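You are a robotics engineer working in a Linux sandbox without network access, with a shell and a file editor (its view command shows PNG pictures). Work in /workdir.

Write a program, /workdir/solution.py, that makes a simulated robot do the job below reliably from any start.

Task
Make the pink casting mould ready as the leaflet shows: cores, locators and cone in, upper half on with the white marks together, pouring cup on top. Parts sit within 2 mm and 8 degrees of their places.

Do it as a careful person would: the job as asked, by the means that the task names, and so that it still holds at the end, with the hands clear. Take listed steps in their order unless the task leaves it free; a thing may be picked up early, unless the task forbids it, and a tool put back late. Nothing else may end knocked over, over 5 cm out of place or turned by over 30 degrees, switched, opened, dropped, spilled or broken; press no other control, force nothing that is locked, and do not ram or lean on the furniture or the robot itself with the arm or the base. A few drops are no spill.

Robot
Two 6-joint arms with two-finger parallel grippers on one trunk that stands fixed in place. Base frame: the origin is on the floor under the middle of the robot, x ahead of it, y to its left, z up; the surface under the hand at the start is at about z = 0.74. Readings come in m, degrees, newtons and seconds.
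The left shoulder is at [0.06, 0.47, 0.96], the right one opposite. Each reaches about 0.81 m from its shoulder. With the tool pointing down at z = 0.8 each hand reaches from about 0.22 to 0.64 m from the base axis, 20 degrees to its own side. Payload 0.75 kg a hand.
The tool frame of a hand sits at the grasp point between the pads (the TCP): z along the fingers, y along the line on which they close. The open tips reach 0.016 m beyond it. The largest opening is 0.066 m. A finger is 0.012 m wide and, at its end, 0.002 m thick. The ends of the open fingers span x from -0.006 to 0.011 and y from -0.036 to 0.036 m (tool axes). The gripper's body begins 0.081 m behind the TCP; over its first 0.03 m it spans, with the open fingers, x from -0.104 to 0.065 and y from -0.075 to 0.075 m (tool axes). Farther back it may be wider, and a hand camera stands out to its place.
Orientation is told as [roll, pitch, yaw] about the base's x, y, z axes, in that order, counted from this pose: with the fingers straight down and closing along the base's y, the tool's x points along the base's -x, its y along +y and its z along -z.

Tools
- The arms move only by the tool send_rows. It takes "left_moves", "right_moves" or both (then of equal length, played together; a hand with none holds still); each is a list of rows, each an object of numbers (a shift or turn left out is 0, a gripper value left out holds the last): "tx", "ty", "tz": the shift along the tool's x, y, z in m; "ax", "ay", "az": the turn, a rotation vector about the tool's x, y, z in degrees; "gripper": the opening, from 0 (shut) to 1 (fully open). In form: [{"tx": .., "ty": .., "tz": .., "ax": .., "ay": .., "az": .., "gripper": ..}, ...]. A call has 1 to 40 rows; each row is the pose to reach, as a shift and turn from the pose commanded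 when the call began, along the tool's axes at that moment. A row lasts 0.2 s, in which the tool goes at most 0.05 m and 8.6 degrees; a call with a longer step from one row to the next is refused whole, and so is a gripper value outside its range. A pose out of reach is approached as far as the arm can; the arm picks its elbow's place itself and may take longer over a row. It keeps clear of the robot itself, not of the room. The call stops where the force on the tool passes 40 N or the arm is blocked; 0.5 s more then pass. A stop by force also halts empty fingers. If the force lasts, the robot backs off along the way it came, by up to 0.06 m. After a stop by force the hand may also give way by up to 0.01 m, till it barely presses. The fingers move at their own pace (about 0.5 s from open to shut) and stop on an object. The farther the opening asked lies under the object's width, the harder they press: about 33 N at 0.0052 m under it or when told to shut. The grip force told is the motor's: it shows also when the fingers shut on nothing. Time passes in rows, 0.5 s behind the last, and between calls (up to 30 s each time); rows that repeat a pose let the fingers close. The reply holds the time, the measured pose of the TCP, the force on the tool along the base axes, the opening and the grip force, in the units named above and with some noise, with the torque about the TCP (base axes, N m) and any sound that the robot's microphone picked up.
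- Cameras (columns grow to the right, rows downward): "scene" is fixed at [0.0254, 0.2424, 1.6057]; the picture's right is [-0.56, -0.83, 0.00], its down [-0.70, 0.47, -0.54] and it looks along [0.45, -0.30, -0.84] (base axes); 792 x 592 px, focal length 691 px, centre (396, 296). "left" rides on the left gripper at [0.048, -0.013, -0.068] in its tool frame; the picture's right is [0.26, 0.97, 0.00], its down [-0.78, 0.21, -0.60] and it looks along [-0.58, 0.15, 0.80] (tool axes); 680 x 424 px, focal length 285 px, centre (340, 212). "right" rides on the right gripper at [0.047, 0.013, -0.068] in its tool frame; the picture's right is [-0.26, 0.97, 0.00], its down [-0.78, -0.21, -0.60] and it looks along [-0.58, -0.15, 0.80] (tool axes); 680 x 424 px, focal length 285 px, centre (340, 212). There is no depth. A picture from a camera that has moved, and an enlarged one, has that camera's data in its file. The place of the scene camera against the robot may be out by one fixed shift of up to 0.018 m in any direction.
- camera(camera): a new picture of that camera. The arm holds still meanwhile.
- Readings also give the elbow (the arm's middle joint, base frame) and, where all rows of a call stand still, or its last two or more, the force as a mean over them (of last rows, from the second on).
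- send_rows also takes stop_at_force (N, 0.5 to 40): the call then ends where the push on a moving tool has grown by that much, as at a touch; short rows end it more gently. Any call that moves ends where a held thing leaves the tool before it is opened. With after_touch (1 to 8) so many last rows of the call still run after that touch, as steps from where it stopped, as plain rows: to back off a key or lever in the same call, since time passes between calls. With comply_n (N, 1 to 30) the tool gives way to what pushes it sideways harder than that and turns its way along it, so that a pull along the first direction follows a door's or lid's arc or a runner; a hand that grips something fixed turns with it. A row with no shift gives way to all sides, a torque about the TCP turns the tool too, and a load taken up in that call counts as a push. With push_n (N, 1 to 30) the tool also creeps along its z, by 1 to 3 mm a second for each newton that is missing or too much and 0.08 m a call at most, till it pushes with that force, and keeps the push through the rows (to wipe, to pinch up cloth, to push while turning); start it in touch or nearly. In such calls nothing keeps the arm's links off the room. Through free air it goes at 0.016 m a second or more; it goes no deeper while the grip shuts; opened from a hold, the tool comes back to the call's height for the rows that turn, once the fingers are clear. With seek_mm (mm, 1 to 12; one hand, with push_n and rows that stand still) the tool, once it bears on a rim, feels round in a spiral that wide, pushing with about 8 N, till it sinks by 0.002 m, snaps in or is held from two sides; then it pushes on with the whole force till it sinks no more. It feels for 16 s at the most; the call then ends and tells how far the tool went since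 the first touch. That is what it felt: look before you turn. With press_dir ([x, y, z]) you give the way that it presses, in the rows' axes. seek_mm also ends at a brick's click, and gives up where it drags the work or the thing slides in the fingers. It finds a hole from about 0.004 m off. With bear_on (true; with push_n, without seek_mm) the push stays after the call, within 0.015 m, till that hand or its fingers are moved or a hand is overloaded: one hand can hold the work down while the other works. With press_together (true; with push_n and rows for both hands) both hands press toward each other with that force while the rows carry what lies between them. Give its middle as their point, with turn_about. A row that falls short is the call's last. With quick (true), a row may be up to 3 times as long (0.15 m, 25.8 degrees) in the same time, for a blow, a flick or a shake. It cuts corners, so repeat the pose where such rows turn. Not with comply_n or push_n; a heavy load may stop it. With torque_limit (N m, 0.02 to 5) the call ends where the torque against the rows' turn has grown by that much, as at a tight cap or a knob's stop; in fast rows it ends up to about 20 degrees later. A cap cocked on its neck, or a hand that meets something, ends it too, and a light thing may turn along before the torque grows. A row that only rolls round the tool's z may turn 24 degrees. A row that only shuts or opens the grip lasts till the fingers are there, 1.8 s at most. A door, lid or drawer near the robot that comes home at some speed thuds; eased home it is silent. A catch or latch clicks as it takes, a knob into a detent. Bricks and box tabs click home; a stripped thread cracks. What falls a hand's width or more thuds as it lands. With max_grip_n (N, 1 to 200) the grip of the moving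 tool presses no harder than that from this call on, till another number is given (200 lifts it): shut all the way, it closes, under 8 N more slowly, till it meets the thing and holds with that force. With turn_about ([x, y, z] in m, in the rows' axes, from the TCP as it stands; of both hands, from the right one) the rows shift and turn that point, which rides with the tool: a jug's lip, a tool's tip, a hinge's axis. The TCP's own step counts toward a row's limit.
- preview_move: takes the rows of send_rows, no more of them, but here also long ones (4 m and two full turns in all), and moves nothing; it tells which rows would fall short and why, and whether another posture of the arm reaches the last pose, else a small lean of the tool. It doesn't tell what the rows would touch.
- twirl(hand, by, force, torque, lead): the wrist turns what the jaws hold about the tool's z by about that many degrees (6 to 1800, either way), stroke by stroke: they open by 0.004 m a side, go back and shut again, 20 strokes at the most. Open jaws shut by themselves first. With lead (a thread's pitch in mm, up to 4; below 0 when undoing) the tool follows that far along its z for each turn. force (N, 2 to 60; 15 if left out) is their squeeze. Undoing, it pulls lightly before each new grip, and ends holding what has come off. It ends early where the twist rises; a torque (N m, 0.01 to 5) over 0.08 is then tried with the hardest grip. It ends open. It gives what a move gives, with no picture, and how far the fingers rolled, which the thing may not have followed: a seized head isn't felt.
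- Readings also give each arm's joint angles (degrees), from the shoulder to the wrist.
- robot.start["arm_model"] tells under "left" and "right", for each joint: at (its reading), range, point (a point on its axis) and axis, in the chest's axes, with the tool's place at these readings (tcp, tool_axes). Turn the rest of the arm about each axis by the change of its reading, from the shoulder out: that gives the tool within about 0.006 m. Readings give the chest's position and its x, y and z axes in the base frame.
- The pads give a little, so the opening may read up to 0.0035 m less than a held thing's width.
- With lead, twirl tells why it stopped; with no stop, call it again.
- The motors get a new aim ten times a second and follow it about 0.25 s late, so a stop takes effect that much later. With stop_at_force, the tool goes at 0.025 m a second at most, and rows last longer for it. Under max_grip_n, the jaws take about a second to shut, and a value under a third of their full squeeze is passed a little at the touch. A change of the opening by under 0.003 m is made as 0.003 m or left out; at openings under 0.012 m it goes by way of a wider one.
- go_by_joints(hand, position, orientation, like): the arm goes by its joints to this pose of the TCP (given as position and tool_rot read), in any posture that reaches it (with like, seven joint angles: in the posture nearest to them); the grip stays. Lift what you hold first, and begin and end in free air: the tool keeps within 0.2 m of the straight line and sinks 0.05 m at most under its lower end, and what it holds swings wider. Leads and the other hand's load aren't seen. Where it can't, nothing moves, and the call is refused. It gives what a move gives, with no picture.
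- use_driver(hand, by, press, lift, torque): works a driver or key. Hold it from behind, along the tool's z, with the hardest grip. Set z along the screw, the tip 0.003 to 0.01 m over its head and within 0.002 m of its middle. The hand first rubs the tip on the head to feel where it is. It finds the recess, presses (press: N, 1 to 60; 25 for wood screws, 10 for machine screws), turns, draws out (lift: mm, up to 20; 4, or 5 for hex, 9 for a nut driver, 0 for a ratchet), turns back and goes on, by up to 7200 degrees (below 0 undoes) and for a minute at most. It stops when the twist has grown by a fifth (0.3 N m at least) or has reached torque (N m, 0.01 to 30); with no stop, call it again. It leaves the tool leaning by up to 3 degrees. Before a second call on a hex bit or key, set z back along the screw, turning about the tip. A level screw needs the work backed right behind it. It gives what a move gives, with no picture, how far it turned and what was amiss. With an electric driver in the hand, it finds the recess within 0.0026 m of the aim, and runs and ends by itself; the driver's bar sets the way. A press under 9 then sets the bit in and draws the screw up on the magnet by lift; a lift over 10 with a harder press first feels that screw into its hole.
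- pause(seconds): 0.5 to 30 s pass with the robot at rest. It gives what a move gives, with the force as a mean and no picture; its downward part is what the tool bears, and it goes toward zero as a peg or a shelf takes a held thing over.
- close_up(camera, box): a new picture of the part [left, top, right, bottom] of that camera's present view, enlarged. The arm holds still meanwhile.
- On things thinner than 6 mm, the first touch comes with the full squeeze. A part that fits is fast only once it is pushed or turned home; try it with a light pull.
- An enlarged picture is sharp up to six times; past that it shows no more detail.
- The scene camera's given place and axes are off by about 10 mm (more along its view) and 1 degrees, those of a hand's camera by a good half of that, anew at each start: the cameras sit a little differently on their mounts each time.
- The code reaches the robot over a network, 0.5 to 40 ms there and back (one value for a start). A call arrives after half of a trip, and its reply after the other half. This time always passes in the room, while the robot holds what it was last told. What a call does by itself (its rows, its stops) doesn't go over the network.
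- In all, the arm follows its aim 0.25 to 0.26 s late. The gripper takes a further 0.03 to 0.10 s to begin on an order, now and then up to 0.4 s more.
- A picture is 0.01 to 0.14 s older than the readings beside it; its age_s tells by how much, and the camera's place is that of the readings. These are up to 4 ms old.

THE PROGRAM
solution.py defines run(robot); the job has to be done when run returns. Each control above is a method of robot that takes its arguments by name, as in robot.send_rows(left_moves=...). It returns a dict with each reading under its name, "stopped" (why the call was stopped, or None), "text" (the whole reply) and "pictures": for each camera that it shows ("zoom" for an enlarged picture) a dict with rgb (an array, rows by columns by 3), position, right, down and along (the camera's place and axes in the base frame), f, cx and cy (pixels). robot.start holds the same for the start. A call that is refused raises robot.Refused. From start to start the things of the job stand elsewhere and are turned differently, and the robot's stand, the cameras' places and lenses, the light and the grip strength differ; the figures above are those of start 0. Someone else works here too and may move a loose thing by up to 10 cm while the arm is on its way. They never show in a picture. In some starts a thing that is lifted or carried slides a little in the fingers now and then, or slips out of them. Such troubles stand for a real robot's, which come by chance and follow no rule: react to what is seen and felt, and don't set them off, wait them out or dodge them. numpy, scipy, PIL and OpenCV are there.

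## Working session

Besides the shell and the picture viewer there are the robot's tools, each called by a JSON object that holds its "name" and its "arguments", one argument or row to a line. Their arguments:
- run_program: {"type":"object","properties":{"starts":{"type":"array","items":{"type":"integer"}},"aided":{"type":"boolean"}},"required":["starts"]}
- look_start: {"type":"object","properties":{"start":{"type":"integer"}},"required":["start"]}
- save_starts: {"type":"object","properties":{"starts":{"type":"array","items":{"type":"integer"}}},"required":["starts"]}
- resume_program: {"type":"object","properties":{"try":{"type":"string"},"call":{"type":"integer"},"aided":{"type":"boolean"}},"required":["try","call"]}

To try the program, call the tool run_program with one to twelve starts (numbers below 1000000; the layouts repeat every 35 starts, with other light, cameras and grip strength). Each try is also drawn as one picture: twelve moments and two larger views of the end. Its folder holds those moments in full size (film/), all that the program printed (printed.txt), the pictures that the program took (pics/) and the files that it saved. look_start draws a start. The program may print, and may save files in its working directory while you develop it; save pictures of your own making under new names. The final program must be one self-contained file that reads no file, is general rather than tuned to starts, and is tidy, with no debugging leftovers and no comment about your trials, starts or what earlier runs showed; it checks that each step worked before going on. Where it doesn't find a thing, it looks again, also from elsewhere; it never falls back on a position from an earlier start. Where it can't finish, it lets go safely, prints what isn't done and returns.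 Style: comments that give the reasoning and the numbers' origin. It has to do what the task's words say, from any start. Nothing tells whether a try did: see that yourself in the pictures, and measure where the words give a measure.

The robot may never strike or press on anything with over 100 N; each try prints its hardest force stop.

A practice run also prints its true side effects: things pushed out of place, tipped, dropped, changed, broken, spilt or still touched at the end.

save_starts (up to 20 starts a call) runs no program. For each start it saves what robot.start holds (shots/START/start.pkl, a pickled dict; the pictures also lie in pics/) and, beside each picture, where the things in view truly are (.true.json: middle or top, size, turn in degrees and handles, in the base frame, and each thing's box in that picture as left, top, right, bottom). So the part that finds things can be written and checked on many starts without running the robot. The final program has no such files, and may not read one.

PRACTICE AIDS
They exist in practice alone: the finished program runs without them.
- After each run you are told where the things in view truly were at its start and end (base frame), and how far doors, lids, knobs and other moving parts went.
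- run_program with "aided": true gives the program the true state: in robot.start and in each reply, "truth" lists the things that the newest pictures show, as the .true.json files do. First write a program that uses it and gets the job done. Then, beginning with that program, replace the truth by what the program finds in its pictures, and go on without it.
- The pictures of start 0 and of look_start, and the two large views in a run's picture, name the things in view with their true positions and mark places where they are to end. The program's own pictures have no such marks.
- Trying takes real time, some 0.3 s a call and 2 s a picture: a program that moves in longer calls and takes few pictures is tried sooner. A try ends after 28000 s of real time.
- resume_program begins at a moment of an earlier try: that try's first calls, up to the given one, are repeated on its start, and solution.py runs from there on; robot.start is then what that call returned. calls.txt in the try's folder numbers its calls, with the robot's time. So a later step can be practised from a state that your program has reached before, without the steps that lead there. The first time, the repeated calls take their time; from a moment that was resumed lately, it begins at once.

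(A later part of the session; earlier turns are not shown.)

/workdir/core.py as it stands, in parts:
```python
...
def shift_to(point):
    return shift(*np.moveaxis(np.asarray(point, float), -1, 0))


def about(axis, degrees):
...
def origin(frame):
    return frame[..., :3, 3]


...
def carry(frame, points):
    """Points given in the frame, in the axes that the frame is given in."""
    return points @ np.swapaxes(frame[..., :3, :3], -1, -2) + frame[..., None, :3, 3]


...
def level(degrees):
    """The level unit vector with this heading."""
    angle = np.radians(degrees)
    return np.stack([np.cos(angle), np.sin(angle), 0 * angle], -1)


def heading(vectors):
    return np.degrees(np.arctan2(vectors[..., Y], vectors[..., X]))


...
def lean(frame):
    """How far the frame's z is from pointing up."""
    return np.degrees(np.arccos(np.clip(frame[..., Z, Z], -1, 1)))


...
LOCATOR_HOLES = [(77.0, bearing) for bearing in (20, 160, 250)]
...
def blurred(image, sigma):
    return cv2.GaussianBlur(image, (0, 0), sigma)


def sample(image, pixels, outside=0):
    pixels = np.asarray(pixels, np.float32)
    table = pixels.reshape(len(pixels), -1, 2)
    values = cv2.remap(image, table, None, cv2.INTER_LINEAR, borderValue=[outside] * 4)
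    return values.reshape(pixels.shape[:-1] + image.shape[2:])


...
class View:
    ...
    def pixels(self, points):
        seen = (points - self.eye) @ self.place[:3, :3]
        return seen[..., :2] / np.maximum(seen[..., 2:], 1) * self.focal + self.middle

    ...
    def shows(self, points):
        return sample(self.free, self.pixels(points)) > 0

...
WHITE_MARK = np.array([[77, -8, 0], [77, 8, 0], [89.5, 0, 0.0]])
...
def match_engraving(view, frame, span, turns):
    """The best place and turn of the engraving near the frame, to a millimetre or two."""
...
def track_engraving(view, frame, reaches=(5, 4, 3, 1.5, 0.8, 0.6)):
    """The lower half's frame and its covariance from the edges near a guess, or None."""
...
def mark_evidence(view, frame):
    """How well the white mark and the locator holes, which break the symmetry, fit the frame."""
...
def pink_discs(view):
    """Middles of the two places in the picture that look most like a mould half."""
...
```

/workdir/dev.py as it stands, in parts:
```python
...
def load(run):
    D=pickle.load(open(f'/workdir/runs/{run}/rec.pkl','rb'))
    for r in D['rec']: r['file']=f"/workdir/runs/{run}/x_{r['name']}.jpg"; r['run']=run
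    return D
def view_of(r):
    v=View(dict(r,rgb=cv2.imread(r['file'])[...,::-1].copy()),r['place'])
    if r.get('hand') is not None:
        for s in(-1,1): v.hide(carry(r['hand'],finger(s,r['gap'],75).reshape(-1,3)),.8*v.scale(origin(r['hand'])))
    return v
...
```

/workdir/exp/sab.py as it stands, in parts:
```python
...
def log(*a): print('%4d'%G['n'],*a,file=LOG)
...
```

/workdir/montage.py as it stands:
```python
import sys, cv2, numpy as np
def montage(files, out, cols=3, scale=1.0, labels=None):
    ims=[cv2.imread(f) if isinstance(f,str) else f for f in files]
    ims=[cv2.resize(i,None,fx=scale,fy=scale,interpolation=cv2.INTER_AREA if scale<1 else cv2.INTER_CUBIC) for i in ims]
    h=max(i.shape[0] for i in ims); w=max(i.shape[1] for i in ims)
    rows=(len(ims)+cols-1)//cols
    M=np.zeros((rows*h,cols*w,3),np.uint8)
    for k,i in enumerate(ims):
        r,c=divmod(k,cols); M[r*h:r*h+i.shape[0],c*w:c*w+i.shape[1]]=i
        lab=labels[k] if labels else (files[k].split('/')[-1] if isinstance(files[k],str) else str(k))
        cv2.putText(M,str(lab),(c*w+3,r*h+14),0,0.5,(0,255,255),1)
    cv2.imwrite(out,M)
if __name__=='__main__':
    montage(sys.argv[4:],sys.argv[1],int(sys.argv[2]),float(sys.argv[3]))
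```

View /workdir/v/m.png

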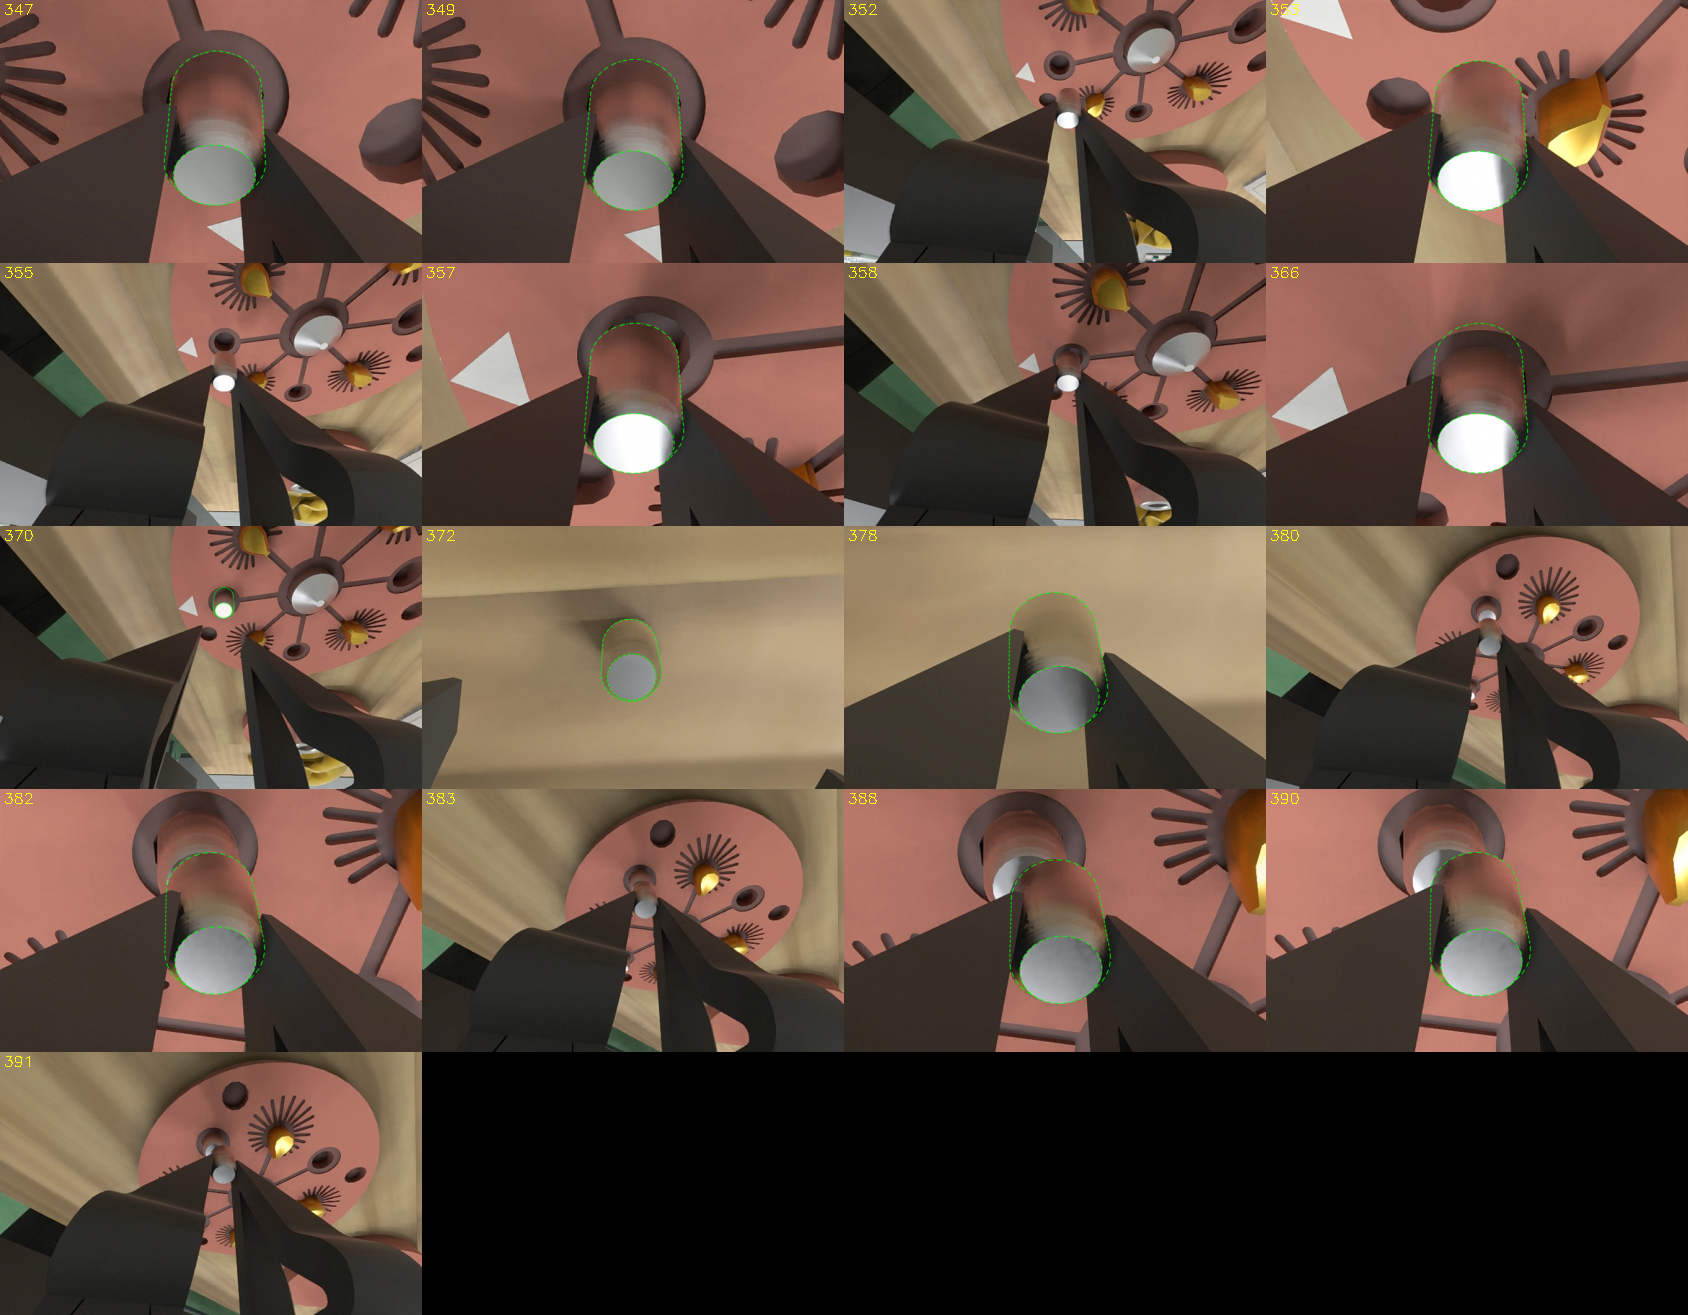

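```bash
cd /workdir && cat dev.py | head -60; cat > exp/flip.py <<'E'
from dev import *
R={r['name']:r for r in load('030_start80')['rec']}
for n in (352,355,358,380):
    r=R[n]; v=view_of(r)
    for middle in pink_discs(v):
        g=match_engraving(v, shift_to(middle), 30, range(0, 90, 5))
        found = track_engraving(v, g)
        print(n,middle,origin(g).round(1),found is not None)
        if found:
            print(origin(found[0]).round(1),lean(found[0]))
            for q in range(4):
                f=found[0]@about(Z,90.*q)
                spots = [out * level(bearing) for out, bearing in LOCATOR_HOLES] + [WHITE_MARK.mean(0)]
                points = carry(f, np.array(spots))
                beside = carry(f, np.array([carry(about(Z, 11.0), spot[None])[0] for spot in spots]))
                green = blurred(v.rgb[..., 1], 1).astype(np.float32) + 6
                ratio = np.log(sample(green, v.pixels(points), 1) / sample(green, v.pixels(beside), 1))
                print('  ',round(heading(f[:3,0])),round(mark_evidence(v,f),2),ratio.round(2),v.shows(points),v.shows(beside))
E
./py exp/flip.py; grep -n "HOLES =" src/*.py
```

```text
from core import *
import pickle, glob, time, os
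from montage import montage
np.set_printoptions(precision=2,suppress=True,linewidth=200)
def draw(im,view,solid,frame,col=(0,255,0)):
    pts,sp=solid.outline(carry(inverse(frame),view.eye[None])[0])
    for p,s in zip(pts,sp):
        a,b=view.pixels(carry(frame,np.array([p-s*.3,p+s*.3])))
        if max(abs(a).max(),abs(b).max())<5000: cv2.line(im,tuple((a*16).astype(int)),tuple((b*16).astype(int)),col,1,cv2.LINE_AA,4)
    return im
def bgr(view,g=1): return (255*(view.rgb[...,::-1]/255.)**g).astype(np.uint8).copy()
def given_place(p):
    U,_,V=np.linalg.svd(np.array([p['right'],p['down'],p['along']]).T); return frame_of(np.array(p['position'])*1000,U@V)
def load(run):
    D=pickle.load(open(f'/workdir/runs/{run}/rec.pkl','rb'))
    for r in D['rec']: r['file']=f"/workdir/runs/{run}/x_{r['name']}.jpg"; r['run']=run
    return D
def view_of(r):
    v=View(dict(r,rgb=cv2.imread(r['file'])[...,::-1].copy()),r['place'])
    if r.get('hand') is not None:
        for s in(-1,1): v.hide(carry(r['hand'],finger(s,r['gap'],75).reshape(-1,3)),.8*v.scale(origin(r['hand'])))
    return v
RUNS=[os.path.basename(d) for d in sorted(glob.glob('/workdir/runs/009_*')+glob.glob('/workdir/runs/010_*'))]
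def pairs(name=None):
    out=[]
    for run in RUNS:
        R=[r for r in load(run)['rec'] if 'thing' in r]
        for a,b in zip(R[::2],R[1::2]):
            if 'tilt' in a['thing'] and a['thing']['name'] in ([name] if name else ('drop core','round core','domed locator','spreader cone','upper mould half','pouring cup')): out.append((a,b))
    return out
def crop(im,w=300,h=300): H,W=im.shape[:2]; return im[H//2-h//2:H//2+h//2,W//2-w//2:W//2+w//2]
def final_views(run,first='sm'):
    D=load(run); cal=Calibration(); cal.state=D['cal']; out=[]
    for r in D['rec']:
        if r['name'][0] in first:
            r['hand']=cal.hand(r['side'],r['angles']); r['place']=r['hand']@D['mounts'][r['side']]
            v=view_of(r); v.rec=r; out.append(v)
    return D,cal,out
352 [402. -18. 772.] [400. -20. 772.] True
[400.4 -19.3 771.8] 0.12633084786400164
   -1 -0.41 [ 0.   -0.04 -1.08  0.  ] [False  True False False] [False  True  True False]
   89 -1.5 [ 0.   -1.08  3.62  0.  ] [False False  True False] [False  True False False]
   179 -1.64 [0.06 3.62 0.   0.67] [ True  True False  True] [False False False  True]
   -91 -1.39 [-0.02  0.   -0.04 -0.01] [ True False  True  True] [ True False  True  True]
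355 [402. -18. 772.] [400. -20. 772.] True
[400.  -19.5 772.1] 0.07063448929233164
   -1 -0.47 [ 0.   -0.01 -0.07  0.  ] [False  True False False] [False  True False False]
   89 -1.5 [ 0.   -0.07  3.51  0.  ] [False False  True False] [False False False False]
   179 -1.0 [-1.97  3.51  0.    0.69] [False  True False  True] [ True False False  True]
   -91 -0.95 [-0.01  0.   -0.01 -1.14] [ True False  True False] [ True False  True  True]
358 [402. -18. 772.] [399. -19. 772.] True
[399.7 -19.1 771.7] 0.05892430976809807
   -1 -0.41 [ 0.   -0.04 -0.1   0.  ] [False  True False False] [False  True False False]
   89 0.0 [ 0.  -0.1  0.   0. ] [False False False False] [False False False False]
   179 0.5 [-1.37  0.    0.    1.83] [False False False  True] [ True False False False]
   -91 -0.92 [ 0.    0.   -0.04 -1.05] [ True False  True False] [ True False  True False]
380 [402. -18. 772.] [401. -18. 772.] True
[400.2 -18.7 772. ] 0.11659634188471137
   -1 -1.13 [ 0.04  0.04 -0.07 -0.01] [ True False False  True] [ True False False  True]
   89 -0.93 [ 0.02 -0.07 -1.33 -0.15] [ True False  True  True] [ True False  True  True]
   179 1.0 [-1.37 -1.33 -0.73 -0.03] [False  True  True False] [ True  True  True False]
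   -91 0.5 [-1.06 -0.73  0.04 -0.38] [False  True False False] [ True  True False False]
src/b_shapes.py:98:ROUND_HOLES = [(56.0, bearing) for bearing in (0, 90, 180, 270)]
src/b_shapes.py:99:DROP_HOLES = [(52.0, bearing) for bearing in (45, 135, 225, 315)]
src/b_shapes.py:100:LOCATOR_HOLES = [(77.0, bearing) for bearing in (20, 160, 250)]
```

```bash
cd /workdir && cat src/d_arm.py
```

```text
# ---------------------------------------------------------------------------
# Calibration. The hands truly lie some millimetres and degrees from where they
# are read, so each sight of the lower half corrects a model of the arm (a Kalman
# filter): a shift of its base, an offset of each joint, and one of the hand.
# ---------------------------------------------------------------------------

# The hand's frame lies between the fingertips, which the robot's description puts here.
TIPS_FROM_TCP = shift(3, 0, 16.5)
# How far each term may be off: together "some millimetres and 2 to 6 degrees", as described.
ARM_DOUBT = [5, 5, 5, 1, 1.5, 1.5, 3, 3, 1, 1, 1, 1, 1, 5]
MOULD_DOUBT = [300, 300, 90]


class Calibration:
    """The state holds 14 numbers for each arm, then x, y and heading of the lower half."""

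    def __init__(self):
        self.state = np.zeros(31)
        self.doubt = np.diag(np.array(ARM_DOUBT * 2 + MOULD_DOUBT, float)**2)

    @staticmethod
    def terms(side, state):
        own = state[..., :14] if side == "left" else state[..., 14:28]
        offsets = np.concatenate([own[..., 3:8], 0 * own[..., :1]], -1)
        return shift_to(own[..., :3]), offsets, TIPS_FROM_TCP @ nudged(np.eye(4), own[..., 8:])

    def hand(self, side, angles, state=None):
        base, offsets, tips = self.terms(side, self.state if state is None else state)
        return base @ tcp_of(side, angles + offsets) @ tips

    def angles(self, side, hand):
        base, offsets, tips = self.terms(side, self.state)
        return angles_of(side, inverse(base) @ hand @ inverse(tips)) - offsets

    def mould(self, state=None):
        x, y, turn = (self.state if state is None else state)[..., 28:].T
        return shift(x, y, MOULD_TOP) @ about(Z, turn)

    def release_mould(self, frame):
        """The lower half may have moved: start its place afresh from this frame."""
        self.state[28:] = [*origin(frame)[:2], heading(frame[:3, X])]
        self.doubt[28:], self.doubt[:, 28:] = 0, 0
        self.doubt[28:, 28:] = np.diag(np.array(MOULD_DOUBT, float)**2)

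    def learn(self, side, angles, mould, spread):
        """Take in a sight of the lower half; False if it can't have stayed where it was."""
        seen = inverse(self.hand(side, angles)) @ mould
        # The arm is not quite rigid: 0.4 mm and 0.15 degrees are left over in any such model.
        loose = 0.4 + 0.002 * length(origin(seen))
        noise = 0.3 * spread + np.diag([loose**2] * 3 + [0.15**2] * 3)
        state = self.state
        for _ in range(3):
            tried = state + np.vstack([np.zeros(31), 0.01 * np.eye(31)])
            misses = step_between(self.mould(tried), self.hand(side, angles, tried) @ seen)
            slopes = (misses[1:] - misses[0]).T / 0.01
            miss = misses[0] + slopes @ (self.state - state)
            weight = np.linalg.inv(slopes @ self.doubt @ slopes.T + noise)
            gain = self.doubt @ slopes.T @ weight
            state = self.state - gain @ miss
        # Six terms of noise add up to about 6; 45 is far beyond chance.
        if miss @ weight @ miss > 45:
            return False
        self.state, self.doubt = state, self.doubt - gain @ slopes @ self.doubt
        self.doubt[:28, :28] += np.diag((0.01 * np.array(ARM_DOUBT * 2))**2)
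        return True


# ---------------------------------------------------------------------------
# Moving an arm
# ---------------------------------------------------------------------------

WIDEST_GAP = 66.0
# The scatter of a reading of the TCP, and that of an angle which is rounded to 0.1 degrees.
TCP_NOISE, ROUNDING_NOISE = [0.08, 0.08, 0.08, 0.05, 0.05, 0.05], 0.03
# A soft joint with friction rests short of its command by so many degrees:
#   a + b * own + c * load + way * (d + e * |own + load / 2|) + ripple.
# own and load are the torques of the arm's weight and of what it holds, and way is the sign of its
# last motion. These values are typical of the difference between command and reading; each move
# refines them.
USUAL_LAG = [[0.0, 0.00, 0.00, 0.15, 0.00, 0],
             [-0.4, -0.16, -0.28, 0.20, 0.14, 0],
             [0.0, -0.10, -0.28, 0.15, 0.08, 0],
             [0.0, -0.70, -0.80, 0.15, 0.00, 0],
             [0.0, -0.70, -0.80, 0.22, 0.00, 0],
             [0.0, 0.00, 0.00, 0.22, 0.00, 0]]
LAG_DOUBT = [0.2, 0.05, 0.08, 0.1, 0.03, 0.2]
# Steps under these angles, about 0.2 mm at the fingertips, are lost in the friction.
STILL = np.array([0.025, 0.04, 0.05, 0.05, 0.05, 0.2])
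SHOULDER = np.eye(6)[1]
# Weights for a fine correction, in mm2 to the square degree: the wrist is to do most of it.
RELUCTANCE = [4, 0, 2, 0.05, 0.05, 1000]


class Blocked(Exception):
    """The arm was stopped on its way."""


class FellShort(Blocked):
    """The robot would not take the arm all the way."""


def usual_mount(side):
    """The hand camera's place in the hand's frame, as the robot's description gives it."""
    sign = 1 if side == "left" else -1
    right, along = unit(np.array([[0.256 * sign, 0.967, 0], [-0.576, 0.153 * sign, 0.803]]))
    down = unit(np.cross(along, right))
    axes = np.stack([np.cross(down, along), down, along], -1)
    return inverse(TIPS_FROM_TCP) @ frame_of([47.3, -12.6 * sign, -68], axes)


class Arm:
    def __init__(self, robot, side, calibration):
        self.robot, self.side, self.calibration = robot, side, calibration
        self.mount = usual_mount(side)
        self.lag = np.array(USUAL_LAG, float)
        self.lag_doubt = np.tile(np.diag(LAG_DOUBT)**2, (6, 1, 1))
        self.way = np.zeros(6)
        self.load = 0.0
        self.read(robot.start)
        self.aim = self.angles

    def read(self, reply):
        """The joint readings are rounded to 0.1 degrees; the finer TCP reading refines them."""
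        side, self.reply = self.side, reply
        self.gap = 1000 * reply[f"{side}_finger_gap"]
        turn = Rotation.from_euler("xyz", reply[f"{side}_tool_rot"], degrees=True).as_matrix()
        tcp = frame_of(1000 * np.array(reply[f"{side}_position"]), turn) @ FINGERS_DOWN
        # The third of the seven readings is a blank, and the elbow's is 90 at a right angle.
        angles = np.delete(reply[f"{side}_joint angles"], 2) - [0, 0, 90, 0, 0, 0]
        angles = angles * JOINT_SIGNS[side]
        near = tcp_of(side, angles + np.vstack([np.zeros(6), 0.01 * np.eye(6)]))
        misses = step_between(tcp, near) / TCP_NOISE
        slopes = (misses[1:] - misses[0]) / 0.01
        certainty = slopes @ slopes.T + np.eye(6) / ROUNDING_NOISE**2
        self.angles = angles - np.linalg.solve(certainty, slopes @ misses[0])

    @property
    def hand(self):
        return self.calibration.hand(self.side, self.angles)

    def angles_for(self, hand):
        return self.calibration.angles(self.side, hand)

    def restate_aim(self):
        """Command the aim absolutely, since rows only shift a command that can't be read."""
        tcp = tcp_of(self.side, self.aim) @ inverse(FINGERS_DOWN)
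        turn = Rotation.from_matrix(tcp[:3, :3]).as_euler("xyz", degrees=True)
        try:
            self.read(self.robot.go_by_joints(
                hand=self.side, position=(origin(tcp) / 1000).tolist(), orientation=turn.tolist(),
                like=self.reply[f"{self.side}_joint angles"]))
        except self.robot.Refused:
            self.aim = self.aim_for(self.angles, self.way)
        else:
            self.check_stop()

    def check_stop(self):
        """After a stop the robot takes the measured pose for its command."""
        if self.reply["stopped"]:
            self.aim = self.angles
            raise Blocked(self.reply["stopped"])

    def lag_terms(self, angles, way):
        own = gravity_torques(self.side, angles, 0.0)
        load, one = gravity_torques(self.side, angles, self.load) - own, np.ones_like(own)
        return np.stack([one, own, load, way * one, way * abs(own + load / 2), one], -1)

    def aim_for(self, angles, way):
        return angles + (self.lag_terms(angles, way) * self.lag).sum(-1)

    def forget_ripple(self, steps):
        """The friction's ripple is local: what is known of it fades over some degrees of travel."""
        kept = np.exp(-abs(steps).sum(0) / 5 - 0.1)
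        self.lag[:, -1] *= kept
        self.lag_doubt[:, -1] *= kept[:, None]
        self.lag_doubt[:, :, -1] *= kept[:, None]
        self.lag_doubt[:, -1, -1] += (1 - kept**2) * LAG_DOUBT[-1]**2

    def learn_lag(self, moved):
        terms = self.lag_terms(self.angles, self.way)
        misses = self.aim - self.aim_for(self.angles, self.way)
        # A joint that stuck tells something only if it was pulled harder than thought needed.
        telling = (moved * self.way > 0.05) | (misses * self.way > 0)
        for joint in np.flatnonzero(telling & (abs(misses).max() < 2.5)):
            doubt, term = self.lag_doubt[joint], terms[joint]
            gain = doubt @ term / (term @ doubt @ term + 0.1**2)
            self.lag[joint] += gain * misses[joint].clip(-0.8, 0.8)
            doubt -= np.outer(gain, term @ doubt)

    def send(self, aims, gap=None):
        """Command these joint angles one after the other, in rows within the robot's limits."""
        rows = []
        # A row may go 50 mm and 8.6 degrees; a way that is straight in the joints is a bit longer.
        for start, end in zip([self.aim, *aims], aims):
            step = step_between(tcp_of(self.side, start), tcp_of(self.side, end))
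            count = int(max(length(step[:3]) / 44, length(step[3:]) / 7.6)) + 1
            rows += list(np.linspace(start, end, count + 1)[1:])
        # 20 rows turn the tool by less than half a turn, which keeps their rotation vectors unique.
        for first in range(0, len(rows), 20):
            part = np.array(rows[first:first + 20])
            tools = inverse(tcp_of(self.side, self.aim)) @ tcp_of(self.side, part)
            steps = step_between(np.eye(4), tools) / [1000, 1000, 1000, 1, 1, 1]
            moves = [dict(zip(("tx", "ty", "tz", "ax", "ay", "az"), row)) for row in steps.tolist()]
            if gap is not None:
                moves[0]["gripper"] = float(np.clip(gap / WIDEST_GAP, 0, 1))
            self.read(self.robot.send_rows(**{f"{self.side}_moves": moves}))
            self.aim = part[-1]
            self.check_stop()
            # A row that falls short ends its call, and the command stays where it has got to.
            if "out of reach" in self.reply["text"]:
                self.aim = self.aim_for(self.angles, self.way)
                self.restate_aim()
                if abs(self.aim - rows[-1]).max() > 2:
                    raise FellShort
                return

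    def follow(self, path, gap=None, free=True):
        """Go along these joint angles, with each command ahead of its joint by the lag.

        A joint that is to stay is commanded to the middle of its friction, where it sticks.
        """
        before = self.angles
        steps = np.diff(np.vstack([before, path]), axis=0)
        ways = np.sign(steps) * (abs(steps).sum(0) > STILL)
        self.way = ways[-1]
        self.forget_ripple(steps)
        aims = self.aim_for(path, ways)
        self.send([*aims, aims[-1]], gap)
        if free:
            self.learn_lag(self.angles - before)

    def slopes(self, point):
        """How far this point of the hand's frame goes for a degree of each joint."""
        near = self.calibration.hand(self.side, self.angles + 0.01 * np.eye(6))
        return (carry(near, point[None])[:, 0] - carry(self.hand, point[None])).T / 0.01

    def settle(self, hand, tolerance, tries):
        """Correct till the fingertips are within the tolerance sideways, twice that in height."""
        for _ in range(tries):
            miss = origin(hand) - origin(self.hand)
            if length(miss * [1, 1, 0.5]) < tolerance:
                return
            # The three big joints alone make up for a small error of the wrist.
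            slopes = self.slopes(np.zeros(3))[:, :3]
            step = np.linalg.solve(slopes.T @ slopes + 0.05 * np.eye(3), slopes.T @ miss)
            self.follow((self.angles + np.r_[step, 0, 0, 0])[None])

    def straight(self, start, end, pace):
        """Joint angles along the straight way between two poses of the hand, `pace` mm apart."""
        step = step_between(start, end)
        count = int(max(length(step[:3]) / pace, length(step[3:]) / 5)) + 1
        return self.angles_for(nudged(start, np.linspace(0, 1, count + 1)[1:, None] * step))

    def line(self, hand, pace, free=True):
        self.follow(self.straight(self.hand, hand, pace), free=free)

    def swung_up(self, hand, height):
        """The pose from which the shoulder alone lowers the hand by so much into this one."""
        reach = length((origin(hand) - SHOULDERS[self.side])[:2])
        angles = self.angles_for(hand) - np.degrees(height / reach) * SHOULDER
        return self.calibration.hand(self.side, angles)

    def swing_in(self, foot, mouth):
        """Lead this point of the hand's frame into the mouth of a hole.

        Joints that start together break loose at different times, which throws the hand a
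        millimetre or two off its line. So the light wrist joints take aim first, and then the
        shoulder alone swings the point 4 mm deep into the hole.
        """
        for tries_left in range(3, -1, -1):
            slopes, miss = self.slopes(foot), mouth - carry(self.hand, foot[None])[0]
            step = np.linalg.solve(slopes.T @ slopes + np.diag(RELUCTANCE), slopes.T @ miss)
            swing = step * SHOULDER
            if length(slopes @ swing - miss) < 0.45 or not tries_left:
                break
            self.follow((self.angles + step - swing)[None])
        sink = -SHOULDER / slopes[Z, 1]
        self.follow(self.angles + np.linspace(0.25, 1, 4)[:, None] * (swing + 4 * sink), free=False)
        # The shoulder may have stuck short, or a chamfer may need a firmer push.
        if carry(self.hand, foot[None])[0, Z] > mouth[Z] - 2.3:
            self.send([self.aim + 3 * sink] * 2)

    def press(self, **how):
        """Let the robot push straight down by itself. It tells the end of a search as a stop."""
        self.send([self.aim_for(self.angles + 0.2 * SHOULDER, SHOULDER)])
        down = DOWN @ tcp_of(self.side, self.aim)[:3, :3]
        moves = {f"{self.side}_moves": [{}] * 4}
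        self.read(self.robot.send_rows(**moves, press_dir=down.tolist(), **how))
        self.aim = self.aim_for(self.angles, SHOULDER)
        self.restate_aim()

    def grip(self, gap):
        self.send([self.aim], gap)

    def view_from(self, hand, picture=None):
        """What the camera sees with the hand in this pose, the fingers masked."""
        view = View(picture or self.robot.start["pictures"][self.side], hand @ self.mount)
        for side in (-1, 1):
            corners = carry(hand, finger(side, self.gap, 75).reshape(-1, 3))
            view.hide(corners, 0.8 * view.scale(origin(hand)))
        return view

    def picture(self, point=None, size=None):
        """A new view; with a point, enlarged to `size` mm around it."""
        if point is None:
            reply = self.robot.camera(camera=self.side)
            return self.view_from(self.hand, reply["pictures"][self.side])
        whole = self.view_from(self.hand)
        frame = np.array(whole.free.shape[::-1], float)
        half = frame / 2 * np.clip(size * whole.scale(point) / frame[1], 1 / 6, 1)
        middle = np.clip(whole.pixels(point), half, frame - half)
        box = np.r_[middle - half, middle + half].clip(0, np.tile(frame, 2))
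        reply = self.robot.close_up(camera=self.side, box=box.tolist())
        return self.view_from(self.hand, reply["pictures"]["zoom"])

    def find_mount(self):
        """Find the open fingertips in the hand's own picture, which tells where the camera sits.

        Gives how well their silhouettes fit, and that mount.
        """
        view = self.picture(origin(self.hand), 80)
        view.place, view.free[:] = usual_mount(self.side), 1
        tips = Assembly([Solid(finger(side, self.gap, 16), 0.8) for side in (-1, 1)])
        bright = view.rgb.max(-1).clip(55, 100).astype(float)

        def likeness(frame):
            shares = []
            for side in (-1, 1):
                whole, tip = (carry(frame, finger(side, self.gap, back).reshape(-1, 3))
                              for back in (75, 1))
                near = view.cover(tip, 5 * view.scale(origin(frame))) > 0
                shares.append(correlation(bright[near], 1.0 - view.cover(whole)[near]))
            return np.mean(shares)

        frames = [fit_solid(tips, shift(x, y, z), [view], np.eye(6)[:3] * 3, 2)[0]
                  for x, y, z in zip(*grid([-8, 0, 8], [-8, 0, 8], [-8, 0, 8]))]
        fits = [fit_solid(tips, frame, [view], np.diag([1, 1, 1, 0.4, 0.4, 0.4]), 5, 0.6)
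                for frame in sorted(frames, key=likeness)[-6:]]
        frame, _ = max(fits, key=lambda fit: fit[1] + likeness(fit[0]))
        return likeness(frame), inverse(frame) @ view.place
```

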